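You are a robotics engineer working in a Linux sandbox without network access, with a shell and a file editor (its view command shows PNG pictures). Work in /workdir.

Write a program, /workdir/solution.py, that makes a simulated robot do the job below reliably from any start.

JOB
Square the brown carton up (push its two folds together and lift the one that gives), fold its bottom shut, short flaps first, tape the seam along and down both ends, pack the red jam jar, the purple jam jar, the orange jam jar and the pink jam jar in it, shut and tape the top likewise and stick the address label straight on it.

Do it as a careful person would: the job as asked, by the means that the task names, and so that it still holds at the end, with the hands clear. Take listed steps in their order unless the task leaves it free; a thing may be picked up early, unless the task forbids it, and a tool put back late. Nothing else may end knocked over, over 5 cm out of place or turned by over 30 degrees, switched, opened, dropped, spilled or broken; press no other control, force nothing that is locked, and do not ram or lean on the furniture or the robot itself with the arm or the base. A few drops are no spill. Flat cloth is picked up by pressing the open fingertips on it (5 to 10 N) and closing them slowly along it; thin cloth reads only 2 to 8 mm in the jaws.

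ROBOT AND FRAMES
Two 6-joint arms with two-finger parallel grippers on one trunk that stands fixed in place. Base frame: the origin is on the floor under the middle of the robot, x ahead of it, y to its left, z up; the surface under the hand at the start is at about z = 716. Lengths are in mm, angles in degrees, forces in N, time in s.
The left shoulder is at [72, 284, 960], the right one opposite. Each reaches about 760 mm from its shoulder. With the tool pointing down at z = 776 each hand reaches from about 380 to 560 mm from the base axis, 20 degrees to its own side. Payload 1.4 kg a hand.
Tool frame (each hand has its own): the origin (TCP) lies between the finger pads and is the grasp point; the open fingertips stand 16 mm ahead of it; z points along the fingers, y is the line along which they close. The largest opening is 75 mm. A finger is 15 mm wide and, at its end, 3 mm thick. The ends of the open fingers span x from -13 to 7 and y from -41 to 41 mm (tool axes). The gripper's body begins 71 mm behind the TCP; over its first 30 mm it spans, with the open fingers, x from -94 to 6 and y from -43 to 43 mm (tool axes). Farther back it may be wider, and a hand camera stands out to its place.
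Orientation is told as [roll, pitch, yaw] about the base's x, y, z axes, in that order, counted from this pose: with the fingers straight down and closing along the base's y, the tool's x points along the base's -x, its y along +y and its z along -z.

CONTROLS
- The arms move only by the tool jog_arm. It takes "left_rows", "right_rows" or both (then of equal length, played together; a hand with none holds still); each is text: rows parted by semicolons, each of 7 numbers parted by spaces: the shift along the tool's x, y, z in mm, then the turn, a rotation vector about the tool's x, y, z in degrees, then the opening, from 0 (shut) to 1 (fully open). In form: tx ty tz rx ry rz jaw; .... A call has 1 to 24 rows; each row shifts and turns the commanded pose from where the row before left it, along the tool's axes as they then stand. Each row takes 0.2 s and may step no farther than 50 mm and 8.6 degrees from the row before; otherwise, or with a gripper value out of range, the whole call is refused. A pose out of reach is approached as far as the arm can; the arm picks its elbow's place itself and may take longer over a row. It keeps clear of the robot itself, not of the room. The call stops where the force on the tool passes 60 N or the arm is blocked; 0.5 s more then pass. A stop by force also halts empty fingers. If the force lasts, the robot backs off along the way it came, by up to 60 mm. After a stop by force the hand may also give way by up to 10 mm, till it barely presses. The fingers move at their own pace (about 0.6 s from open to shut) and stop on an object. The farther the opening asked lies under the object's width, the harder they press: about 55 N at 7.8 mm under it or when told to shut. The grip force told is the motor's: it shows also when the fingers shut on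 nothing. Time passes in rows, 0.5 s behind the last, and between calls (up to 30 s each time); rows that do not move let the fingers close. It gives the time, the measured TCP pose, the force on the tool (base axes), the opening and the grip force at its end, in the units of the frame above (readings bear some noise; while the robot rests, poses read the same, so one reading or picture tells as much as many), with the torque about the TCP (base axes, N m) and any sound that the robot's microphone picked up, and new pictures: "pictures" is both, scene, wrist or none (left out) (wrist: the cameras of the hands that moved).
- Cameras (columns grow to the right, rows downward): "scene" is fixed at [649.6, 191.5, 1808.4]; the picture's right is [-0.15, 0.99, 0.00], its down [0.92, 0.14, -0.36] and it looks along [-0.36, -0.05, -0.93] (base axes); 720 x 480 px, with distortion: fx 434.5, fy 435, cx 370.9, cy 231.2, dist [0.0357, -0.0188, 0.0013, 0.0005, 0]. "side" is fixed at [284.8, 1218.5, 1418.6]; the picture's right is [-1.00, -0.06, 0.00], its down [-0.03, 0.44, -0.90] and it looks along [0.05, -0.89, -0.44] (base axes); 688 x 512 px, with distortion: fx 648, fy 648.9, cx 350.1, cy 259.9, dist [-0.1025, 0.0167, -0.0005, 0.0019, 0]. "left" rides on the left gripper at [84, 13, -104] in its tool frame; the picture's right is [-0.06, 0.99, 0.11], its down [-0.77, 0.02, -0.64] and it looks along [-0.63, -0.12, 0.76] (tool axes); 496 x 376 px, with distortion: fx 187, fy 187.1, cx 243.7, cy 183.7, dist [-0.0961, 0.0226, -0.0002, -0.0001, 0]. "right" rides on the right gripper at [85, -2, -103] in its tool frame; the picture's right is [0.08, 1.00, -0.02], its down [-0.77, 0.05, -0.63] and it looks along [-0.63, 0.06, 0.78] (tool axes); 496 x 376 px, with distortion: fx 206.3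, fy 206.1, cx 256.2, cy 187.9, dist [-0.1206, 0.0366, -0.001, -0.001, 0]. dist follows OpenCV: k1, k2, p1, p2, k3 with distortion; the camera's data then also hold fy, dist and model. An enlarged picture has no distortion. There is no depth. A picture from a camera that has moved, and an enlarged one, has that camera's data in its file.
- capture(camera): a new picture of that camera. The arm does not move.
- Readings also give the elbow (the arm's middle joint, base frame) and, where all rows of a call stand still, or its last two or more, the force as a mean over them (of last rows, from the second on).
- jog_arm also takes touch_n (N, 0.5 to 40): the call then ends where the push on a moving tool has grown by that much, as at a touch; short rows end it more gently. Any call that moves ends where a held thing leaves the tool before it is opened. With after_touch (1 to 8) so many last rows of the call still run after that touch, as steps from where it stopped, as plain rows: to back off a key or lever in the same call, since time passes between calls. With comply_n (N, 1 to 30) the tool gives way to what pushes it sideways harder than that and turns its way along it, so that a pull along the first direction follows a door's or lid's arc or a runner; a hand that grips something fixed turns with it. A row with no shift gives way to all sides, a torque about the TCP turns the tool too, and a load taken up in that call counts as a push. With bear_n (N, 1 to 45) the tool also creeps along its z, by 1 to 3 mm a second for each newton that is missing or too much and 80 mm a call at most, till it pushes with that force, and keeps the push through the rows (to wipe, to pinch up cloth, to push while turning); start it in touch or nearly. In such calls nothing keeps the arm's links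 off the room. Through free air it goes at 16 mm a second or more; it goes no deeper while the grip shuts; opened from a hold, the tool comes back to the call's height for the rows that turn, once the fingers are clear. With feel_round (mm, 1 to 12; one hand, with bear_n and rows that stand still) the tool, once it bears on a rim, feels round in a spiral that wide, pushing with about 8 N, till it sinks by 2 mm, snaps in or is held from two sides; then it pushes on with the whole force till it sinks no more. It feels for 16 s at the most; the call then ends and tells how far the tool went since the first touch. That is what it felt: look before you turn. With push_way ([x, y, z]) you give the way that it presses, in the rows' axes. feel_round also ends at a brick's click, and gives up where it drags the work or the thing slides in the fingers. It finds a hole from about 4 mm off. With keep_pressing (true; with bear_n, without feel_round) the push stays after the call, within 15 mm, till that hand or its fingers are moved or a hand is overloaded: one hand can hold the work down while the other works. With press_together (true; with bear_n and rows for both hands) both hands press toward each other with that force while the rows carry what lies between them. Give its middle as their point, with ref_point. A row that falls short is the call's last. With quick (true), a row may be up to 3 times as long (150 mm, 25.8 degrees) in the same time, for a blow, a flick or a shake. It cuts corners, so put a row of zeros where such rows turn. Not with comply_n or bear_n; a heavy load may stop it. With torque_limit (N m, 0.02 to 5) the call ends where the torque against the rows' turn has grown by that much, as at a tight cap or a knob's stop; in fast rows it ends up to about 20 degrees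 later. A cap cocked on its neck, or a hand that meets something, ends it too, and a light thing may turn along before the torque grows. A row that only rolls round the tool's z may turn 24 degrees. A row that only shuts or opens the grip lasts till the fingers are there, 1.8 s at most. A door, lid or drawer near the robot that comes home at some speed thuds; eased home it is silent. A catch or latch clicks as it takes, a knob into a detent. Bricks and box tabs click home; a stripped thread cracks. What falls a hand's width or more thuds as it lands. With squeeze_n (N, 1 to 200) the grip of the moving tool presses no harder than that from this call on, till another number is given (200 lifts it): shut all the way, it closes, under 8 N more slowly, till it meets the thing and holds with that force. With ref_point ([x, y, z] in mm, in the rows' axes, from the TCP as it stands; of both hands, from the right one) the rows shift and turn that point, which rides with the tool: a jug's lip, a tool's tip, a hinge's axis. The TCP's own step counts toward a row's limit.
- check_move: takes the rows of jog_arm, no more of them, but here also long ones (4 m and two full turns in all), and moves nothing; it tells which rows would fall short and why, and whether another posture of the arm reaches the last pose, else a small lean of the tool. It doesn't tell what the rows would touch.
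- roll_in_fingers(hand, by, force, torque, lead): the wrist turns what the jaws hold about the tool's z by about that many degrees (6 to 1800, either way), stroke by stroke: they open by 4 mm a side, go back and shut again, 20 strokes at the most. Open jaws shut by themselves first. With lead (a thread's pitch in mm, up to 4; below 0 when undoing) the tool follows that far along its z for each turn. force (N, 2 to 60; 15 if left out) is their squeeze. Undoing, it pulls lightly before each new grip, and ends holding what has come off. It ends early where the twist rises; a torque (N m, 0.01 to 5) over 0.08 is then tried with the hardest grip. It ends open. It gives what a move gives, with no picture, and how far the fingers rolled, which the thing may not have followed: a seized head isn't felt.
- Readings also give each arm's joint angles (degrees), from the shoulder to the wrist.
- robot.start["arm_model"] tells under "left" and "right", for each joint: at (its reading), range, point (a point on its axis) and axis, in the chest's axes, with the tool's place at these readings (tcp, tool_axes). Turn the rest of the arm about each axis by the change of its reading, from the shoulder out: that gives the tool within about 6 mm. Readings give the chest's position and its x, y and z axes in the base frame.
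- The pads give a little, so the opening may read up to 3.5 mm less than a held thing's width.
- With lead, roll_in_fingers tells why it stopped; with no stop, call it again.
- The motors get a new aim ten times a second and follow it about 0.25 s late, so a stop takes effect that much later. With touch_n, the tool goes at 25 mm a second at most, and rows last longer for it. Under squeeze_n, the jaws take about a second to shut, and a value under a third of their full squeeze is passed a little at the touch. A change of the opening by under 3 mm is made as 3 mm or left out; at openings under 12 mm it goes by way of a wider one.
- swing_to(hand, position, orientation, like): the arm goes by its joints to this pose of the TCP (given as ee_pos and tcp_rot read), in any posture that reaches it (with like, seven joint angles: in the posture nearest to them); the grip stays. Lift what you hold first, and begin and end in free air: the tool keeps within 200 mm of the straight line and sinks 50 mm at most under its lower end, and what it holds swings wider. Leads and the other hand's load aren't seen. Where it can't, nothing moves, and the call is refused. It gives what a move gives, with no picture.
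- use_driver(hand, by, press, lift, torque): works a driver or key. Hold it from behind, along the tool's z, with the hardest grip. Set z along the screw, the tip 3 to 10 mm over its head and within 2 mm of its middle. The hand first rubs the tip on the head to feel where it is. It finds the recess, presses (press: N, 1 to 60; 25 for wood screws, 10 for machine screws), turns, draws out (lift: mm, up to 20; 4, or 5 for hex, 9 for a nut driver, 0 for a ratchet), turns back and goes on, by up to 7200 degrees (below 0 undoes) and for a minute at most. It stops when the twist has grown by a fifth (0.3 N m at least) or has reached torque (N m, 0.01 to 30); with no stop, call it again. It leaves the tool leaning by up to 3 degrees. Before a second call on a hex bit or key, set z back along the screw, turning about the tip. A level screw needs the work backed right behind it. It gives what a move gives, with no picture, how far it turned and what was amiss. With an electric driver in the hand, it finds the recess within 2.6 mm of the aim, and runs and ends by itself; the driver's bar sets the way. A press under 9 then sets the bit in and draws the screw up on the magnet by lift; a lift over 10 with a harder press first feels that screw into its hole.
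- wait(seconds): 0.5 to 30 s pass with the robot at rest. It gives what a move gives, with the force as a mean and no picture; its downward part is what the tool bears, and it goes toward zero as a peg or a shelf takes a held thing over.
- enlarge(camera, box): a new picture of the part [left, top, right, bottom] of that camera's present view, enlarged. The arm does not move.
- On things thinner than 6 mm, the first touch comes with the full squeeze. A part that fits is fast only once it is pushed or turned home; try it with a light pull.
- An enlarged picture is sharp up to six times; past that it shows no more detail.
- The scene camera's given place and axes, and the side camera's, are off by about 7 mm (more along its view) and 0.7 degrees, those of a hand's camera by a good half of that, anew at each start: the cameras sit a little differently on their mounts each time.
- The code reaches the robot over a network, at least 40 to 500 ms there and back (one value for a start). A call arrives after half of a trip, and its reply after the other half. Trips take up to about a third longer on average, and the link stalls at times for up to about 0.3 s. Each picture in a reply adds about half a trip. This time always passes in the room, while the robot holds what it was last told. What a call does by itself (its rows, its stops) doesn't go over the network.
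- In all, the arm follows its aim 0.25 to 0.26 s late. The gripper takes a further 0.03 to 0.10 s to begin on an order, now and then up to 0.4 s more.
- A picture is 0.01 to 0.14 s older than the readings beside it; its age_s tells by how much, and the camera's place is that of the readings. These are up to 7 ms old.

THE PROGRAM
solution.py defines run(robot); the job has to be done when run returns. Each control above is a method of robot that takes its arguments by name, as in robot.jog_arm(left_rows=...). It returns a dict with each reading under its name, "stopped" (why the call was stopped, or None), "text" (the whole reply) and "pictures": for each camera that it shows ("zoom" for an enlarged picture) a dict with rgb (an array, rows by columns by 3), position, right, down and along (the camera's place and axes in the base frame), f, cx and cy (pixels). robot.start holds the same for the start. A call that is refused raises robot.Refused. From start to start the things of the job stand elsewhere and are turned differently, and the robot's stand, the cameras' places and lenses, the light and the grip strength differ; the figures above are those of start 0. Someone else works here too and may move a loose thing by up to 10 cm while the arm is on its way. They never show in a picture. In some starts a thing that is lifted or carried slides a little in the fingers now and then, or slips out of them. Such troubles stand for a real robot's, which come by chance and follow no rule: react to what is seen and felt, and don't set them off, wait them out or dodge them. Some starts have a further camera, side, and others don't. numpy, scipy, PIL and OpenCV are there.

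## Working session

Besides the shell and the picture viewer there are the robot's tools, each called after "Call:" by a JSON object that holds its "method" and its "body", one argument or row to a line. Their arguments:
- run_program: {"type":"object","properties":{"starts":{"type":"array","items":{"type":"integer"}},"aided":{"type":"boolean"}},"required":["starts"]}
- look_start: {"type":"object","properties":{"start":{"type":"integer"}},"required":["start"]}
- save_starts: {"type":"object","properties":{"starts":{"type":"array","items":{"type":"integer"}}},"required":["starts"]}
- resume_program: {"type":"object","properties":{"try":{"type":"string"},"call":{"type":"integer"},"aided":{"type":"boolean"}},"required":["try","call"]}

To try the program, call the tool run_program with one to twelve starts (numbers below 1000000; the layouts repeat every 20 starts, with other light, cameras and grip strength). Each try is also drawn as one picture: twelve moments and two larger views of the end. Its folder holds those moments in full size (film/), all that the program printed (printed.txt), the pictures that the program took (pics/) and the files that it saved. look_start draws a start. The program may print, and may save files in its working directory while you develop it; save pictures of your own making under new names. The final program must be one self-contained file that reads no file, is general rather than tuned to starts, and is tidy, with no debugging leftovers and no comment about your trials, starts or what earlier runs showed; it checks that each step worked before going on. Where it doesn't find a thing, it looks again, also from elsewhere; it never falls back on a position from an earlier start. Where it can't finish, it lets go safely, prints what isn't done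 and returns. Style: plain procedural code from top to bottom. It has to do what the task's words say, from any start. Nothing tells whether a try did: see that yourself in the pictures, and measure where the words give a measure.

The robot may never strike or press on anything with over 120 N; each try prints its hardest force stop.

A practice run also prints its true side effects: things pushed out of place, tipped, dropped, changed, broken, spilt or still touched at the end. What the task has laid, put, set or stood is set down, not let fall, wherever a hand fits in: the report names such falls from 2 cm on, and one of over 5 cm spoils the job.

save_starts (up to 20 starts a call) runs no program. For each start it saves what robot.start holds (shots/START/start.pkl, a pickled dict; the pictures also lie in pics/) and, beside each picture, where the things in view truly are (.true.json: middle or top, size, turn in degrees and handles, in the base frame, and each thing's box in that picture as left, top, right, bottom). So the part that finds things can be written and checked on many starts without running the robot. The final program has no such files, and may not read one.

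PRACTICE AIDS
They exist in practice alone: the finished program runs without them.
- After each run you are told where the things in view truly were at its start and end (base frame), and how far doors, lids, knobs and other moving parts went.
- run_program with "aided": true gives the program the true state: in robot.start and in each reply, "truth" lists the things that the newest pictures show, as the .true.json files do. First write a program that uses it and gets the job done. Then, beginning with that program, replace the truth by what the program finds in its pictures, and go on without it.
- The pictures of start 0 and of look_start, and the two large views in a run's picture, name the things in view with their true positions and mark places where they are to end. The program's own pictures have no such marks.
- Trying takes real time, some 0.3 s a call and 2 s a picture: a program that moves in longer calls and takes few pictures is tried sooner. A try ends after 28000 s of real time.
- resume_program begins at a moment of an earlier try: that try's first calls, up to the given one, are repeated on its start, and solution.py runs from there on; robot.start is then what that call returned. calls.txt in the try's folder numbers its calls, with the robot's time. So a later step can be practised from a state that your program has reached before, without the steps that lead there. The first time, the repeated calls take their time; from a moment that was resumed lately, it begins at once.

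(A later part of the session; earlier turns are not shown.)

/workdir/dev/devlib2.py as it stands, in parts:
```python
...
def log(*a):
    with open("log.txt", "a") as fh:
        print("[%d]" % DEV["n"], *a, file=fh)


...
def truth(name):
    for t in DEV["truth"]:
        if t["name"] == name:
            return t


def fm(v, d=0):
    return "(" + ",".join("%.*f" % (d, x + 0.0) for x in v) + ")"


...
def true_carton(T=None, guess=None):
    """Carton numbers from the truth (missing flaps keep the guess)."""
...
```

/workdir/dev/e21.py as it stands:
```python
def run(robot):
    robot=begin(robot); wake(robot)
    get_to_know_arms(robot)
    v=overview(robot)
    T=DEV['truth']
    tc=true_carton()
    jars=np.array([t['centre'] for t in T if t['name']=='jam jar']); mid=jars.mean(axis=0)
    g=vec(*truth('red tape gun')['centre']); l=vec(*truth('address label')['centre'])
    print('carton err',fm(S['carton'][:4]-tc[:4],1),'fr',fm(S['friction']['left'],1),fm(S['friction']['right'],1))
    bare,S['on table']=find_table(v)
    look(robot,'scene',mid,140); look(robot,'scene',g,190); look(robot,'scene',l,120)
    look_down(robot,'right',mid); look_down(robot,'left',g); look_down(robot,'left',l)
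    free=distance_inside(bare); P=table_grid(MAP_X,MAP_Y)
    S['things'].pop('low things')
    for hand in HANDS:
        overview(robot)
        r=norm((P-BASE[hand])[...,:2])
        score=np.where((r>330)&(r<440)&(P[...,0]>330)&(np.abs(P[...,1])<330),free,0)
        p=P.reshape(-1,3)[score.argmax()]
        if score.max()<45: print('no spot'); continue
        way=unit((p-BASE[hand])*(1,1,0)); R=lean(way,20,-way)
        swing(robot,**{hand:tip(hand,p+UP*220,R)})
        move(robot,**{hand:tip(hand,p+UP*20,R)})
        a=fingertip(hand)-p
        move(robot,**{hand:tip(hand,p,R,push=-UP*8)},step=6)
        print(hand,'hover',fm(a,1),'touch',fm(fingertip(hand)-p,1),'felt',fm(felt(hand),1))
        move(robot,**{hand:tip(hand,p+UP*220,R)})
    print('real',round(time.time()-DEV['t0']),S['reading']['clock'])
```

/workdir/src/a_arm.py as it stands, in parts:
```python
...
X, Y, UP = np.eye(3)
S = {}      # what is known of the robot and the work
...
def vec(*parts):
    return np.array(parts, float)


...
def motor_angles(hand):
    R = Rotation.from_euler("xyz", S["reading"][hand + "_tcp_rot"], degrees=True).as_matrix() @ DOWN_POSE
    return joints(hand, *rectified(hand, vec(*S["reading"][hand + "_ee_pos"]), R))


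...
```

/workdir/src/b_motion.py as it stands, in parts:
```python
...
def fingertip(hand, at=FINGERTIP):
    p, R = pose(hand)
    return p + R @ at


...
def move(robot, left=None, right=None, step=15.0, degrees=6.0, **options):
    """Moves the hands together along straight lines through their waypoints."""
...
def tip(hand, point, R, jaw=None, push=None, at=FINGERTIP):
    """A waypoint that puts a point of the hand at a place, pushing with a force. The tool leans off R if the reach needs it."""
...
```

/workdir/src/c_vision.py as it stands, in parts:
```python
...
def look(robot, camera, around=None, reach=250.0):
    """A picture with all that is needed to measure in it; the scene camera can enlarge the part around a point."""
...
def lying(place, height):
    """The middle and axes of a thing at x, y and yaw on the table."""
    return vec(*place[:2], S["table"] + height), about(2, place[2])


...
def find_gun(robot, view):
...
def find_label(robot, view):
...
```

Call:
{"method": "run_program", "body": {
  "starts": [5,6,7,9,10,11,12,13],
  "aided": true
}}

```text
start 5: the program crashed; ended at 86 s after 62 calls; force stops 0; side effects: none; picture: runs/059_start5/film.png
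truly, at the start (base frame, mm): jam jar middle [581.0, -218.0, 764.0], turned -60.0 degrees; brown carton inside top [417.0, 180.0, 802.0], turned -98.0 degrees; jam jar middle [536.0, -168.0, 764.0], turned -53.0 degrees; jam jar middle [513.0, -286.0, 764.0], turned 50.0 degrees; jam jar middle [462.0, -207.0, 764.0], turned 3.0 degrees; address label middle [463.0, 517.0, 799.0], turned -89.0 degrees; hand towel middle [322.0, -706.0, 884.0], its own corners [[182.0, -941.0, 885.0], [480.0, -922.0, 885.0], [457.0, -480.0, 885.0], [158.0, -499.0, 885.0]], 100% lying open; soap bar drawer middle [349.0, -641.0, 779.0], slid to 0.0 (shut 0.0, open 270.0); label feeder middle [489.0, 517.0, 761.0], turned -89.0 degrees; red tape gun middle [461.0, 365.0, 753.0], turned 1.0 degrees; brown carton left bottom flap middle [381.0, 211.0, 732.0], turned to 0.0 degrees (shut 90.0, open 0.0); brown carton front bottom flap middle [373.0, 186.0, 725.0], turned to 0.0 degrees (shut 90.0, open 0.0); moth block drawer middle [673.0, -635.0, 779.0], slid to 0.0 (shut 0.0, open 270.0); brown carton left wall middle [462.0, 199.0, 732.0], turned to 2.0 degrees (shut 90.0, open 0.0); jar tray middle [529.0, -214.0, 730.0], turned 117.0 degrees
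truly, at the end (base frame, mm): brown carton middle [459.0, 174.0, 725.0], turned -98.0 degrees; jam jar middle [581.0, -218.0, 764.0], turned -60.0 degrees; brown carton inside top [417.0, 180.0, 802.0], turned -98.0 degrees; jam jar middle [536.0, -168.0, 764.0], turned -53.0 degrees; jam jar middle [513.0, -286.0, 764.0], turned 50.0 degrees; jam jar middle [462.0, -207.0, 764.0], turned 3.0 degrees; address label middle [463.0, 517.0, 799.0], turned -89.0 degrees; hand towel middle [322.0, -706.0, 884.0], its own corners [[182.0, -941.0, 885.0], [480.0, -922.0, 885.0], [457.0, -480.0, 885.0], [158.0, -499.0, 885.0]], 100% lying open; soap bar drawer middle [349.0, -641.0, 779.0], slid to 0.0 (shut 0.0, open 270.0)
truly, parts that move: soap bar drawer slides from 0 (shut) to 270 (open) mm: 0 at the start, 0 to 0 on the way, 0 at the end; brown carton left bottom flap turns from 90 (shut) to 0 (open) degrees: 0 at the start, 0 to 0 on the way, 0 at the end; brown carton front bottom flap turns from 90 (shut) to 0 (open) degrees: 0 at the start, 0 to 0 on the way, 0 at the end; moth block drawer slides from 0 (shut) to 270 (open) mm: 0 at the start, 0 to 0 on the way, 0 at the end; brown carton left wall turns from 90 (shut) to 0 (open) degrees: 2 at the start, 2 to 2 on the way, 2 at the end; brown carton left top flap turns from 90 (shut) to 0 (open) degrees: 0 at the start, 0 to 0 on the way, 0 at the end; brown carton right bottom flap turns from 90 (shut) to 0 (open) degrees: -0 at the start, -0 to -0 on the way, -0 at the end; brown carton back wall turns from 90 (shut) to 0 (open) degrees: 178 at the start, 178 to 178 on the way, 178 at the end
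Traceback (most recent call last):
  File "solution.py", line 1070, in run
    g=vec(*truth('red tape gun')['centre']); l=vec(*truth('address label')['centre'])
           ~~~~~~~~~~~~~~~~~~~~~^^^^^^^^^^
TypeError: 'NoneType' object is not subscriptable

start 6: the program crashed; ended at 88 s after 62 calls; force stops 0; side effects: none; picture: runs/059_start6/film.png
truly, at the start (base frame, mm): jam jar middle [435.0, -270.0, 765.0], turned -175.0 degrees; brown carton inside top [362.0, 48.0, 803.0], turned -77.0 degrees; jam jar middle [530.0, -333.0, 765.0], turned -123.0 degrees; jam jar middle [535.0, -263.0, 765.0], turned -13.0 degrees; jam jar middle [437.0, -339.0, 765.0], turned 102.0 degrees; address label middle [500.0, 518.0, 799.0], turned -106.0 degrees; brown carton left bottom flap middle [317.0, 64.0, 733.0], turned to 0.0 degrees (shut 90.0, open 0.0); brown carton front bottom flap middle [319.0, 38.0, 726.0], turned to 0.0 degrees (shut 90.0, open 0.0); hand towel middle [317.0, -743.0, 885.0], its own corners [[172.0, -975.0, 885.0], [471.0, -962.0, 885.0], [456.0, -520.0, 885.0], [157.0, -532.0, 885.0]], 100% lying open; brown carton left wall middle [397.0, 82.0, 733.0], turned to 2.0 degrees (shut 90.0, open 0.0); soap bar drawer middle [345.0, -678.0, 780.0], slid to 0.0 (shut 0.0, open 270.0); brown carton back bottom flap middle [352.0, -108.0, 735.0], turned to 0.0 degrees (shut 90.0, open 0.0); brown carton right bottom flap middle [361.0, -132.0, 729.0], turned to -0.0 degrees (shut 90.0, open 0.0); brown carton left top flap middle [478.0, 100.0, 733.0], turned to 0.0 degrees (shut 90.0, open 0.0); brown carton back wall middle [436.0, -89.0, 735.0], turned to 178.0 degrees (shut 90.0, open 0.0); brown carton front top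 flap middle [487.0, 76.0, 726.0], turned to 0.0 degrees (shut 90.0, open 0.0)
truly, at the end (base frame, mm): brown carton middle [403.0, 57.0, 726.0], turned -77.0 degrees; jam jar middle [435.0, -270.0, 765.0], turned -175.0 degrees; brown carton inside top [362.0, 48.0, 803.0], turned -77.0 degrees; jam jar middle [530.0, -333.0, 765.0], turned -123.0 degrees; jam jar middle [535.0, -263.0, 765.0], turned -13.0 degrees; jam jar middle [437.0, -339.0, 765.0], turned 102.0 degrees; address label middle [500.0, 518.0, 799.0], turned -106.0 degrees; hand towel middle [317.0, -743.0, 885.0], its own corners [[172.0, -975.0, 885.0], [471.0, -962.0, 885.0], [456.0, -520.0, 885.0], [157.0, -532.0, 885.0]], 100% lying open; soap bar drawer middle [345.0, -678.0, 780.0], slid to 0.0 (shut 0.0, open 270.0)
truly, parts that move: brown carton left bottom flap turns from 90 (shut) to 0 (open) degrees: 0 at the start, 0 to 0 on the way, 0 at the end; brown carton front bottom flap turns from 90 (shut) to 0 (open) degrees: 0 at the start, 0 to 0 on the way, 0 at the end; brown carton left wall turns from 90 (shut) to 0 (open) degrees: 2 at the start, 2 to 2 on the way, 2 at the end; soap bar drawer slides from 0 (shut) to 270 (open) mm: 0 at the start, 0 to 0 on the way, 0 at the end; brown carton back bottom flap turns from 90 (shut) to 0 (open) degrees: 0 at the start, 0 to 0 on the way, 0 at the end; brown carton right bottom flap turns from 90 (shut) to 0 (open) degrees: -0 at the start, -0 to -0 on the way, -0 at the end; brown carton left top flap turns from 90 (shut) to 0 (open) degrees: 0 at the start, 0 to 0 on the way, 0 at the end; brown carton back wall turns from 90 (shut) to 0 (open) degrees: 178 at the start, 178 to 178 on the way, 178 at the end
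Traceback (most recent call last):
  File "solution.py", line 1070, in run
    g=vec(*truth('red tape gun')['centre']); l=vec(*truth('address label')['centre'])
           ~~~~~~~~~~~~~~~~~~~~~^^^^^^^^^^
TypeError: 'NoneType' object is not subscriptable

start 7: the program crashed; ended at 91 s after 62 calls; force stops 0; side effects: none; picture: runs/059_start7/film.png
truly, at the start (base frame, mm): brown carton middle [425.0, -54.0, 725.0], turned -115.0 degrees; jam jar middle [414.0, -411.0, 763.0], turned 178.0 degrees; brown carton inside top [387.0, -36.0, 802.0], turned -115.0 degrees; jam jar middle [430.0, -516.0, 763.0], turned -149.0 degrees; jam jar middle [326.0, -513.0, 763.0], turned 113.0 degrees; jam jar middle [331.0, -434.0, 763.0], turned -36.0 degrees; address label middle [481.0, 346.0, 799.0], turned -104.0 degrees; label feeder middle [506.0, 340.0, 761.0], turned -104.0 degrees; red tape gun middle [456.0, 195.0, 752.0], turned -5.0 degrees; hand towel middle [174.0, -869.0, 884.0], its own corners [[5.0, -1082.0, 884.0], [303.0, -1104.0, 884.0], [338.0, -663.0, 884.0], [40.0, -641.0, 884.0]], 100% lying open; soap bar drawer middle [210.0, -808.0, 779.0], slid to 0.0 (shut 0.0, open 270.0); jar tray middle [375.0, -462.0, 729.0], turned 176.0 degrees; brown carton left bottom flap middle [361.0, 4.0, 732.0], turned to 0.0 degrees (shut 90.0, open 0.0); brown carton front bottom flap middle [347.0, -17.0, 725.0], turned to 0.0 degrees (shut 90.0, open 0.0)
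truly, at the end (base frame, mm): brown carton middle [425.0, -54.0, 725.0], turned -115.0 degrees; jam jar middle [414.0, -411.0, 763.0], turned 178.0 degrees; brown carton inside top [387.0, -36.0, 802.0], turned -115.0 degrees; jam jar middle [430.0, -516.0, 763.0], turned -149.0 degrees; jam jar middle [326.0, -513.0, 763.0], turned 113.0 degrees; jam jar middle [331.0, -434.0, 763.0], turned -36.0 degrees; address label middle [481.0, 346.0, 799.0], turned -104.0 degrees; hand towel middle [174.0, -869.0, 884.0], its own corners [[5.0, -1082.0, 884.0], [303.0, -1104.0, 884.0], [338.0, -663.0, 884.0], [40.0, -641.0, 884.0]], 100% lying open; soap bar drawer middle [210.0, -808.0, 779.0], slid to 0.0 (shut 0.0, open 270.0); jar tray middle [375.0, -462.0, 729.0], turned 176.0 degrees
truly, parts that move: soap bar drawer slides from 0 (shut) to 270 (open) mm: 0 at the start, 0 to 0 on the way, 0 at the end; brown carton left bottom flap turns from 90 (shut) to 0 (open) degrees: 0 at the start, 0 to 0 on the way, 0 at the end; brown carton front bottom flap turns from 90 (shut) to 0 (open) degrees: 0 at the start, 0 to 0 on the way, 0 at the end; brown carton right top flap turns from 90 (shut) to 0 (open) degrees: -0 at the start, -0 to -0 on the way, -0 at the end; brown carton back top flap turns from 90 (shut) to 0 (open) degrees: 0 at the start, 0 to 0 on the way, 0 at the end; brown carton right wall turns from 90 (shut) to 0 (open) degrees: 2 at the start, 2 to 2 on the way, 2 at the end; brown carton back wall turns from 90 (shut) to 0 (open) degrees: 178 at the start, 178 to 178 on the way, 178 at the end; brown carton right bottom flap turns from 90 (shut) to 0 (open) degrees: -0 at the start, -0 to -0 on the way, -0 at the end
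Traceback (most recent call last):
  File "solution.py", line 1070, in run
    g=vec(*truth('red tape gun')['centre']); l=vec(*truth('address label')['centre'])
           ~~~~~~~~~~~~~~~~~~~~~^^^^^^^^^^
TypeError: 'NoneType' object is not subscriptable

start 9: the program crashed; ended at 101 s after 62 calls; force stops 0; side effects: none; picture: runs/059_start9/film.png
truly, at the start (base frame, mm): brown carton middle [431.0, 82.0, 712.0], turned -81.0 degrees; jam jar middle [501.0, -255.0, 749.0], turned 113.0 degrees; brown carton inside top [389.0, 76.0, 789.0], turned -81.0 degrees; jam jar middle [495.0, -349.0, 749.0], turned -33.0 degrees; jam jar middle [587.0, -347.0, 749.0], turned -159.0 degrees; jam jar middle [579.0, -269.0, 749.0], turned -139.0 degrees; address label middle [482.0, 434.0, 785.0], turned -71.0 degrees; brown carton left bottom flap middle [345.0, 94.0, 718.0], turned to 0.0 degrees (shut 90.0, open 0.0); brown carton front bottom flap middle [346.0, 69.0, 712.0], turned to 0.0 degrees (shut 90.0, open 0.0); brown carton left wall middle [427.0, 107.0, 718.0], turned to 2.0 degrees (shut 90.0, open 0.0); brown carton left top flap middle [508.0, 120.0, 718.0], turned to 0.0 degrees (shut 90.0, open 0.0); brown carton back bottom flap middle [369.0, -79.0, 721.0], turned to 0.0 degrees (shut 90.0, open 0.0); brown carton front top flap middle [516.0, 96.0, 712.0], turned to 0.0 degrees (shut 90.0, open 0.0); brown carton back wall middle [454.0, -66.0, 721.0], turned to 178.0 degrees (shut 90.0, open 0.0); red tape gun middle [477.0, 273.0, 739.0], turned 7.0 degrees; brown carton right bottom flap middle [377.0, -104.0, 715.0], turned to -0.0 degrees (shut 90.0, open 0.0)
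truly, at the end (base frame, mm): brown carton middle [431.0, 82.0, 712.0], turned -81.0 degrees; jam jar middle [501.0, -255.0, 749.0], turned 113.0 degrees; brown carton inside top [389.0, 76.0, 789.0], turned -81.0 degrees; jam jar middle [495.0, -349.0, 749.0], turned -33.0 degrees; jam jar middle [587.0, -347.0, 749.0], turned -159.0 degrees; jam jar middle [579.0, -269.0, 749.0], turned -139.0 degrees; address label middle [482.0, 434.0, 785.0], turned -71.0 degrees; hand towel middle [373.0, -804.0, 871.0], its own corners [[241.0, -1042.0, 871.0], [538.0, -1014.0, 871.0], [501.0, -574.0, 871.0], [203.0, -602.0, 871.0]], 100% lying open; soap bar drawer middle [398.0, -738.0, 766.0], slid to 0.0 (shut 0.0, open 270.0)
truly, parts that move: brown carton left bottom flap turns from 90 (shut) to 0 (open) degrees: 0 at the start, 0 to 0 on the way, 0 at the end; brown carton front bottom flap turns from 90 (shut) to 0 (open) degrees: 0 at the start, 0 to 0 on the way, 0 at the end; brown carton left wall turns from 90 (shut) to 0 (open) degrees: 2 at the start, 2 to 2 on the way, 2 at the end; brown carton left top flap turns from 90 (shut) to 0 (open) degrees: 0 at the start, 0 to 0 on the way, 0 at the end; brown carton back bottom flap turns from 90 (shut) to 0 (open) degrees: 0 at the start, 0 to 0 on the way, 0 at the end; brown carton front top flap turns from 90 (shut) to 0 (open) degrees: 0 at the start, 0 to 0 on the way, 0 at the end; brown carton back wall turns from 90 (shut) to 0 (open) degrees: 178 at the start, 178 to 178 on the way, 178 at the end; brown carton right bottom flap turns from 90 (shut) to 0 (open) degrees: -0 at the start, -0 to -0 on the way, -0 at the end
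Traceback (most recent call last):
  File "solution.py", line 1070, in run
    g=vec(*truth('red tape gun')['centre']); l=vec(*truth('address label')['centre'])
           ~~~~~~~~~~~~~~~~~~~~~^^^^^^^^^^
TypeError: 'NoneType' object is not subscriptable

start 10: the program crashed; ended at 84 s after 62 calls; force stops 0; side effects: none; picture: runs/059_start10/film.png
truly, at the start (base frame, mm): brown carton middle [360.0, 188.0, 722.0], turned -88.0 degrees; jam jar middle [407.0, -265.0, 759.0], turned -36.0 degrees; brown carton inside top [318.0, 187.0, 799.0], turned -88.0 degrees; jam jar middle [459.0, -202.0, 759.0], turned -87.0 degrees; jam jar middle [336.0, -184.0, 759.0], turned -140.0 degrees; jam jar middle [422.0, -131.0, 759.0], turned 127.0 degrees; address label middle [370.0, 560.0, 796.0], turned -51.0 degrees; jar tray middle [410.0, -191.0, 726.0], turned 132.0 degrees; brown carton right bottom flap middle [285.0, 10.0, 725.0], turned to -0.0 degrees (shut 90.0, open 0.0); brown carton back bottom flap middle [280.0, 35.0, 731.0], turned to 0.0 degrees (shut 90.0, open 0.0); brown carton left bottom flap middle [277.0, 210.0, 729.0], turned to 0.0 degrees (shut 90.0, open 0.0); brown carton back wall middle [366.0, 39.0, 731.0], turned to 178.0 degrees (shut 90.0, open 0.0); brown carton front bottom flap middle [274.0, 185.0, 722.0], turned to 0.0 degrees (shut 90.0, open 0.0); brown carton left wall middle [359.0, 214.0, 729.0], turned to 2.0 degrees (shut 90.0, open 0.0); brown carton back top flap middle [452.0, 42.0, 731.0], turned to 0.0 degrees (shut 90.0, open 0.0); brown carton left top flap middle [442.0, 217.0, 729.0], turned to 0.0 degrees (shut 90.0, open 0.0)
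truly, at the end (base frame, mm): brown carton middle [360.0, 188.0, 722.0], turned -88.0 degrees; jam jar middle [407.0, -265.0, 759.0], turned -36.0 degrees; brown carton inside top [318.0, 187.0, 799.0], turned -88.0 degrees; jam jar middle [459.0, -202.0, 759.0], turned -87.0 degrees; jam jar middle [336.0, -184.0, 759.0], turned -140.0 degrees; jam jar middle [422.0, -131.0, 759.0], turned 127.0 degrees; address label middle [370.0, 560.0, 796.0], turned -51.0 degrees; hand towel middle [337.0, -679.0, 881.0], its own corners [[210.0, -920.0, 881.0], [507.0, -886.0, 881.0], [460.0, -446.0, 881.0], [163.0, -480.0, 881.0]], 100% lying open; soap bar drawer middle [361.0, -612.0, 776.0], slid to 0.0 (shut 0.0, open 270.0); label feeder middle [390.0, 577.0, 758.0], turned -51.0 degrees
truly, parts that move: brown carton right bottom flap turns from 90 (shut) to 0 (open) degrees: -0 at the start, -0 to -0 on the way, -0 at the end; brown carton back bottom flap turns from 90 (shut) to 0 (open) degrees: 0 at the start, 0 to 0 on the way, 0 at the end; brown carton left bottom flap turns from 90 (shut) to 0 (open) degrees: 0 at the start, 0 to 0 on the way, 0 at the end; brown carton back wall turns from 90 (shut) to 0 (open) degrees: 178 at the start, 178 to 178 on the way, 178 at the end; brown carton front bottom flap turns from 90 (shut) to 0 (open) degrees: 0 at the start, 0 to 0 on the way, 0 at the end; brown carton left wall turns from 90 (shut) to 0 (open) degrees: 2 at the start, 2 to 2 on the way, 2 at the end; brown carton back top flap turns from 90 (shut) to 0 (open) degrees: 0 at the start, 0 to 0 on the way, 0 at the end; brown carton left top flap turns from 90 (shut) to 0 (open) degrees: 0 at the start, 0 to 0 on the way, 0 at the end
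Traceback (most recent call last):
  File "solution.py", line 1070, in run
    g=vec(*truth('red tape gun')['centre']); l=vec(*truth('address label')['centre'])
           ~~~~~~~~~~~~~~~~~~~~~^^^^^^^^^^
TypeError: 'NoneType' object is not subscriptable

start 11: the program crashed; ended at 80 s after 62 calls; force stops 0; side effects: none; picture: runs/059_start11/film.png
truly, at the start (base frame, mm): brown carton middle [348.0, 9.0, 730.0], turned -93.0 degrees; jam jar middle [367.0, -402.0, 765.0], turned 61.0 degrees; brown carton inside top [306.0, 11.0, 807.0], turned -93.0 degrees; jam jar middle [301.0, -464.0, 765.0], turned 128.0 degrees; jam jar middle [327.0, -524.0, 765.0], turned -150.0 degrees; jam jar middle [400.0, -490.0, 765.0], turned -28.0 degrees; address label middle [375.0, 349.0, 803.0], turned -93.0 degrees; brown carton left bottom flap middle [267.0, 38.0, 736.0], turned to 0.0 degrees (shut 90.0, open 0.0); brown carton front bottom flap middle [261.0, 13.0, 730.0], turned to 0.0 degrees (shut 90.0, open 0.0); brown carton left wall middle [349.0, 34.0, 736.0], turned to 2.0 degrees (shut 90.0, open 0.0); brown carton back bottom flap middle [253.0, -136.0, 739.0], turned to 0.0 degrees (shut 90.0, open 0.0); jar tray middle [350.0, -479.0, 734.0], turned -149.0 degrees; brown carton back wall middle [340.0, -141.0, 739.0], turned to 178.0 degrees (shut 90.0, open 0.0); brown carton right bottom flap middle [256.0, -162.0, 732.0], turned to -0.0 degrees (shut 90.0, open 0.0); brown carton left top flap middle [431.0, 29.0, 736.0], turned to 0.0 degrees (shut 90.0, open 0.0); brown carton front top flap middle [434.0, 4.0, 730.0], turned to 0.0 degrees (shut 90.0, open 0.0)
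truly, at the end (base frame, mm): brown carton middle [348.0, 9.0, 730.0], turned -93.0 degrees; jam jar middle [367.0, -402.0, 765.0], turned 61.0 degrees; brown carton inside top [306.0, 11.0, 807.0], turned -93.0 degrees; jam jar middle [301.0, -464.0, 765.0], turned 128.0 degrees; jam jar middle [327.0, -524.0, 765.0], turned -150.0 degrees; jam jar middle [400.0, -490.0, 765.0], turned -28.0 degrees; address label middle [375.0, 349.0, 803.0], turned -93.0 degrees; hand towel middle [155.0, -862.0, 889.0], its own corners [[0.0, -1087.0, 889.0], [299.0, -1088.0, 889.0], [304.0, -645.0, 889.0], [5.0, -644.0, 889.0]], 100% lying open; soap bar drawer middle [186.0, -799.0, 784.0], slid to 0.0 (shut 0.0, open 270.0); jar tray middle [350.0, -479.0, 734.0], turned -149.0 degrees
truly, parts that move: brown carton left bottom flap turns from 90 (shut) to 0 (open) degrees: 0 at the start, 0 to 0 on the way, 0 at the end; brown carton front bottom flap turns from 90 (shut) to 0 (open) degrees: 0 at the start, 0 to 0 on the way, 0 at the end; brown carton left wall turns from 90 (shut) to 0 (open) degrees: 2 at the start, 2 to 2 on the way, 2 at the end; brown carton back bottom flap turns from 90 (shut) to 0 (open) degrees: 0 at the start, 0 to 0 on the way, 0 at the end; brown carton back wall turns from 90 (shut) to 0 (open) degrees: 178 at the start, 178 to 178 on the way, 178 at the end; brown carton right bottom flap turns from 90 (shut) to 0 (open) degrees: -0 at the start, -0 to -0 on the way, -0 at the end; brown carton left top flap turns from 90 (shut) to 0 (open) degrees: 0 at the start, 0 to 0 on the way, 0 at the end; brown carton front top flap turns from 90 (shut) to 0 (open) degrees: 0 at the start, 0 to 0 on the way, 0 at the end
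Traceback (most recent call last):
  File "solution.py", line 1070, in run
    g=vec(*truth('red tape gun')['centre']); l=vec(*truth('address label')['centre'])
           ~~~~~~~~~~~~~~~~~~~~~^^^^^^^^^^
TypeError: 'NoneType' object is not subscriptable

start 12: the program crashed; ended at 88 s after 62 calls; force stops 0; side effects: none; picture: runs/059_start12/film.png
truly, at the start (base frame, mm): brown carton middle [437.0, -86.0, 714.0], turned -87.0 degrees; jam jar middle [433.0, -513.0, 749.0], turned -130.0 degrees; brown carton inside top [395.0, -88.0, 791.0], turned -87.0 degrees; jam jar middle [431.0, -449.0, 749.0], turned 111.0 degrees; jam jar middle [372.0, -431.0, 749.0], turned -137.0 degrees; jam jar middle [351.0, -510.0, 749.0], turned 84.0 degrees; address label middle [445.0, 341.0, 787.0], turned -98.0 degrees; label feeder middle [471.0, 337.0, 750.0], turned -98.0 degrees; jar tray middle [390.0, -479.0, 718.0], turned -93.0 degrees; red tape gun middle [473.0, 167.0, 741.0], turned -3.0 degrees; brown carton right bottom flap middle [364.0, -265.0, 717.0], turned to -0.0 degrees (shut 90.0, open 0.0); brown carton back bottom flap middle [358.0, -240.0, 723.0], turned to 0.0 degrees (shut 90.0, open 0.0); brown carton right wall middle [446.0, -261.0, 717.0], turned to 2.0 degrees (shut 90.0, open 0.0); brown carton back wall middle [445.0, -236.0, 723.0], turned to 178.0 degrees (shut 90.0, open 0.0); brown carton back top flap middle [531.0, -231.0, 723.0], turned to 0.0 degrees (shut 90.0, open 0.0); soap bar drawer middle [292.0, -822.0, 768.0], slid to 0.0 (shut 0.0, open 270.0)
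truly, at the end (base frame, mm): brown carton middle [437.0, -86.0, 714.0], turned -87.0 degrees; jam jar middle [433.0, -513.0, 749.0], turned -130.0 degrees; brown carton inside top [395.0, -88.0, 791.0], turned -87.0 degrees; jam jar middle [431.0, -449.0, 749.0], turned 111.0 degrees; jam jar middle [372.0, -431.0, 749.0], turned -137.0 degrees; jam jar middle [351.0, -510.0, 749.0], turned 84.0 degrees; address label middle [445.0, 341.0, 787.0], turned -98.0 degrees; hand towel middle [260.0, -885.0, 873.0], its own corners [[100.0, -1107.0, 873.0], [399.0, -1114.0, 873.0], [413.0, -671.0, 873.0], [114.0, -664.0, 873.0]], 100% lying open; soap bar drawer middle [292.0, -822.0, 768.0], slid to 0.0 (shut 0.0, open 270.0)
truly, parts that move: brown carton right bottom flap turns from 90 (shut) to 0 (open) degrees: -0 at the start, -0 to -0 on the way, -0 at the end; brown carton back bottom flap turns from 90 (shut) to 0 (open) degrees: 0 at the start, 0 to 0 on the way, 0 at the end; brown carton right wall turns from 90 (shut) to 0 (open) degrees: 2 at the start, 2 to 2 on the way, 2 at the end; brown carton back wall turns from 90 (shut) to 0 (open) degrees: 178 at the start, 178 to 178 on the way, 178 at the end; brown carton back top flap turns from 90 (shut) to 0 (open) degrees: 0 at the start, 0 to 0 on the way, 0 at the end; soap bar drawer slides from 0 (shut) to 270 (open) mm: 0 at the start, 0 to 0 on the way, 0 at the end; brown carton left bottom flap turns from 90 (shut) to 0 (open) degrees: 0 at the start, 0 to 0 on the way, 0 at the end; brown carton front bottom flap turns from 90 (shut) to 0 (open) degrees: 0 at the start, 0 to 0 on the way, 0 at the end
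Traceback (most recent call last):
  File "solution.py", line 1070, in run
    g=vec(*truth('red tape gun')['centre']); l=vec(*truth('address label')['centre'])
           ~~~~~~~~~~~~~~~~~~~~~^^^^^^^^^^
TypeError: 'NoneType' object is not subscriptable

start 13: the program crashed; ended at 100 s after 62 calls; force stops 0; side effects: none; picture: runs/059_start13/film.png
truly, at the start (base frame, mm): brown carton middle [337.0, 91.0, 714.0], turned -99.0 degrees; jam jar middle [455.0, -335.0, 751.0], turned 73.0 degrees; brown carton inside top [295.0, 97.0, 790.0], turned -99.0 degrees; jam jar middle [413.0, -236.0, 751.0], turned 63.0 degrees; jam jar middle [391.0, -371.0, 751.0], turned 72.0 degrees; jam jar middle [347.0, -274.0, 751.0], turned -46.0 degrees; address label middle [362.0, 433.0, 787.0], turned -83.0 degrees; brown carton left wall middle [341.0, 115.0, 720.0], turned to 2.0 degrees (shut 90.0, open 0.0); brown carton left bottom flap middle [259.0, 129.0, 720.0], turned to 0.0 degrees (shut 90.0, open 0.0); jar tray middle [402.0, -309.0, 718.0], turned 113.0 degrees; brown carton front bottom flap middle [252.0, 104.0, 714.0], turned to 0.0 degrees (shut 90.0, open 0.0); brown carton left top flap middle [422.0, 102.0, 720.0], turned to 0.0 degrees (shut 90.0, open 0.0); brown carton front top flap middle [422.0, 77.0, 714.0], turned to 0.0 degrees (shut 90.0, open 0.0); brown carton back wall middle [313.0, -57.0, 723.0], turned to 178.0 degrees (shut 90.0, open 0.0); brown carton back bottom flap middle [228.0, -44.0, 723.0], turned to 0.0 degrees (shut 90.0, open 0.0); brown carton right wall middle [309.0, -82.0, 716.0], turned to 2.0 degrees (shut 90.0, open 0.0)
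truly, at the end (base frame, mm): brown carton middle [337.0, 91.0, 714.0], turned -99.0 degrees; jam jar middle [455.0, -335.0, 751.0], turned 73.0 degrees; brown carton inside top [295.0, 97.0, 790.0], turned -99.0 degrees; jam jar middle [413.0, -236.0, 751.0], turned 63.0 degrees; jam jar middle [391.0, -371.0, 751.0], turned 72.0 degrees; jam jar middle [347.0, -274.0, 751.0], turned -46.0 degrees; address label middle [362.0, 433.0, 787.0], turned -83.0 degrees; hand towel middle [179.0, -790.0, 873.0], its own corners [[31.0, -1019.0, 873.0], [330.0, -1011.0, 873.0], [322.0, -569.0, 873.0], [23.0, -577.0, 873.0]], 100% lying open; soap bar drawer middle [209.0, -726.0, 767.0], slid to 0.0 (shut 0.0, open 270.0)
truly, parts that move: brown carton left wall turns from 90 (shut) to 0 (open) degrees: 2 at the start, 2 to 2 on the way, 2 at the end; brown carton left bottom flap turns from 90 (shut) to 0 (open) degrees: 0 at the start, 0 to 0 on the way, 0 at the end; brown carton front bottom flap turns from 90 (shut) to 0 (open) degrees: 0 at the start, 0 to 0 on the way, 0 at the end; brown carton left top flap turns from 90 (shut) to 0 (open) degrees: 0 at the start, 0 to 0 on the way, 0 at the end; brown carton front top flap turns from 90 (shut) to 0 (open) degrees: 0 at the start, 0 to 0 on the way, 0 at the end; brown carton back wall turns from 90 (shut) to 0 (open) degrees: 178 at the start, 178 to 178 on the way, 178 at the end; brown carton back bottom flap turns from 90 (shut) to 0 (open) degrees: 0 at the start, 0 to 0 on the way, 0 at the end; brown carton right wall turns from 90 (shut) to 0 (open) degrees: 2 at the start, 2 to 2 on the way, 2 at the end
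Traceback (most recent call last):
  File "solution.py", line 1070, in run
    g=vec(*truth('red tape gun')['centre']); l=vec(*truth('address label')['centre'])
           ~~~~~~~~~~~~~~~~~~~~~^^^^^^^^^^
TypeError: 'NoneType' object is not subscriptable
```

```bash
cd /workdir && for s in 5 6 7 9 10 11 12 13; do echo "== $s"; grep -E "calib" runs/059_start$s/log.txt | tail -1; grep -E '>>|!!' runs/059_start$s/log.txt | sort | uniq | head -3; done; grep lags runs/059_start{5,6,7}/log.txt | cut -d' ' -f3-; cat > /tmp/d.py <<'EOF'
exec(open('/workdir/dev/off.py').read())
for s in (5,6,7,9,10,11,12,13):
    S.update(pickle.load(open(f'/workdir/runs/059_start{s}/state/61.pkl','rb')))
    T=json.load(open(f'/workdir/shots/{s}/pics/000_scene.true.json'))['things']
    print(s,(S['carton']-true_carton(T))[:4],len(T))
EOF
python3 /tmp/d.py; ls runs/059_start5/state | sort -n | tail -3; du -sh runs/059_start5 runs; df -h . | tail -1
```

```text
== 5
[59] calib (458.7,175.6,724.0,-98.0) (1,3,1,2,2,2,1,1,1,2,1,1,1,1,1,1,1,1,1,1,1,2,2,2,1) scale 1.010 (0.0,0.1,0.7,5.8,0.9,2.5,26.2,1.1,-4.3,0.0,-0.5,0.8,0.4,8.2,-0.1,-0.0,0.0) (-0.0,0.7,0.7,0.2,-0.7,-3.9,5.0,0.8,1.9,-0.3,-1.3,-2.2,-4.7,1.5,-0.0,-0.0,-0.0)
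== 6
[59] calib (402.4,58.3,725.4,-77.2) (1,1,1,2,2,1,1,2,2,2,0,1,1,1,1,2,1,1,1,1,1,1,1,1,1) scale 1.012 (-0.1,0.5,0.2,2.5,-0.3,-1.9,11.4,1.6,-1.5,-0.1,-0.8,1.8,0.2,3.9,-0.1,0.1,0.0) (0.0,0.2,0.4,-0.2,-0.8,-0.9,0.1,-2.7,0.8,-0.3,-0.9,-1.5,-2.1,3.3,-0.1,-0.2,-0.2)
== 7
[59] calib (423.9,-53.4,725.7,-114.7) (2,1,1,2,1,6,1,1,3,1,2,1,1,2,1,1,2,1,2,2,1,1,1,2) scale 1.009 (-0.0,0.5,-0.2,4.1,0.3,1.5,18.3,0.6,-3.1,-0.0,-0.7,0.7,0.2,-0.8,0.1,-0.1,-0.0) (0.1,0.2,0.0,-0.7,0.4,4.2,-4.6,-3.2,2.6,-0.2,-0.3,1.0,0.8,0.6,-0.3,0.1,0.1)
== 9
[59] calib (432.0,82.7,710.6,-80.9) (1,2,1,1,2,3,1,1,1,3,1,2,2,2,1,2,1,1,1,2,1,1,1,1,1) scale 1.016 (-0.3,0.4,0.6,2.7,-0.6,-1.0,14.3,2.6,-1.7,0.1,-0.9,1.4,2.7,-3.7,0.0,0.4,0.2) (0.1,0.4,0.6,-2.6,0.3,2.5,-7.8,-1.2,2.9,-0.1,-1.1,2.8,-2.9,9.4,0.1,0.1,0.1)
== 10
[59] calib (358.7,187.1,722.0,-87.5) (1,1,1,1,1,1,3,2,1,3,1,1,2,1,1,2,1,1,1,1,1,1,1,1,1) scale 1.012 (-0.3,0.2,0.2,1.7,-2.2,-0.9,6.6,-4.1,-0.5,-0.2,-0.4,0.8,1.9,5.5,-0.3,0.0,0.0) (-0.2,0.5,0.5,-0.3,-1.4,-1.3,1.2,-2.7,1.8,-0.4,-1.0,1.3,-1.9,2.5,0.2,0.1,0.0)
== 11
[59] calib (348.2,7.7,729.7,-93.0) (2,1,2,1,1,3,2,1,2,1,5,1,1,1,1,1,2,1,1,0,1,2,1,2,2) scale 1.009 (-0.1,0.3,-0.2,-1.2,-0.3,1.8,-5.6,-1.7,-0.0,0.2,-0.8,-2.9,2.8,6.3,0.3,-0.2,-0.0) (0.1,0.6,0.6,-1.3,0.1,4.8,-2.7,-3.4,2.4,-0.2,-1.4,4.0,-0.9,3.4,0.1,0.1,0.0)
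== 12
[59] calib (438.3,-87.2,713.9,-86.5) (1,2,1,2,1,1,1,1,1,3,1,2,1,2,1,1,2,1,1,1,2,1,1,1) scale 1.013 (-0.5,0.6,-0.1,1.9,-2.3,3.3,7.9,-5.2,-1.2,-0.1,-0.8,-4.4,1.1,10.6,0.2,-0.3,-0.1) (0.2,0.4,0.4,-3.6,0.0,-0.4,-10.4,-3.4,3.5,-0.0,-0.9,-2.3,-0.3,0.1,-0.1,-0.0,0.0)
== 13
[59] calib (337.5,91.1,714.4,-99.4) (0,2,2,1,2,1,1,2,1,2,1,1,1,2,1,3,1,1,1,1,1,2,1,1,1) scale 1.010 (-0.1,0.2,-0.2,-3.4,0.8,-1.9,-13.7,3.9,2.0,0.2,-0.5,-1.9,0.1,1.7,0.4,0.1,0.1) (0.3,0.5,0.4,-0.2,0.8,3.4,0.8,-1.6,3.3,-0.2,-0.8,-0.6,4.2,9.6,-0.3,-0.1,-0.0)
(0.1,0.4,0.5,0.6,0.4,0.2) (0.2,0.6,0.3,0.2,0.3,0.3) (0.1,-0.4,-0.6,-0.4,0.1,0.1) (0.2,0.5,0.3,0.3,0.2,0.4) (0.2,0.5,0.5,0.7,0.4,-0.3) (0.2,0.3,0.1,-0.1,0.5,0.5) (0.2,-0.1,-0.5,-0.9,0.4,0.6) (0.1,0.5,0.5,0.8,0.1,-0.3)
(0.3,0.1,-0.0,-0.1,0.3,0.6) (-0.0,0.2,0.2,0.2,0.2,-0.0) (0.1,0.2,0.2,0.2,0.4,0.3) (0.1,0.2,0.1,-0.2,0.1,0.1) (0.1,0.1,0.2,0.3,0.0,0.0) (0.0,0.2,0.2,-0.1,0.3,0.3) (0.1,-0.0,-0.1,-0.1,0.2,0.3) (0.2,0.2,0.3,0.2,0.6,0.3)
(0.1,0.3,0.2,-0.1,0.3,-0.1) (0.3,0.6,0.4,0.7,0.6,0.9) (0.0,0.3,0.3,-0.1,0.3,-0.1) (0.3,0.3,-0.1,-0.0,0.4,0.2) (0.1,0.1,0.2,0.2,0.0,-0.1) (0.1,0.3,0.2,0.7,0.5,-0.5) (0.1,0.2,0.4,0.3,0.0,0.2) (0.2,0.5,0.3,0.0,0.4,0.1)
5 [nan nan nan nan] 15
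6 [-0.5  1.  -1.1  0. ] 16
7 [nan nan nan nan] 14
9 [ 1.3  0.4 -1.3  0.1] 16
10 [-1.5 -1.3 -0.5  0.2] 16
11 [ 0.5 -1.  -0.2  0. ] 16
12 [ 1.3 -1.2 -0.1  0.5] 16
13 [ 0.7  0.5  0.4 -0.2] 16
59.pkl
60.pkl
61.pkl
19M	runs/059_start5
733M	runs
/dev/vda        252G  2.3G   79G   3% /
```

```bash
cd /workdir && python3 - <<'EOF'
s=open('dev/e21.py').read()
s=s.replace("""    g=vec(*truth('red tape gun')['centre']); l=vec(*truth('address label')['centre'])
""","""    g=lying(find_gun(robot,v),25)[0]; l=lying(find_label(robot,v),75)[0]
""").replace("; look(robot,'scene',g,190); look(robot,'scene',l,120)","")
s=s.replace("""        move(robot,**{hand:tip(hand,p+UP*220,R)})
""","""        for st in (15,8,3):
            for d in (UP*60,UP*20,UP*60,UP*60+way*35,UP*60-way*10):
                move(robot,**{hand:tip(hand,p+d,R)},step=st)
                log('lag',hand,st,fm(d),fm(S['sent'][hand]-motor_angles(hand),1),fm(fingertip(hand)-p-d,1))
        move(robot,**{hand:tip(hand,p+UP*220,R)})
""")
open('dev/e21.py','w').write(s)
EOF
./mk dev/e21.py
```

```text
(no output)
```

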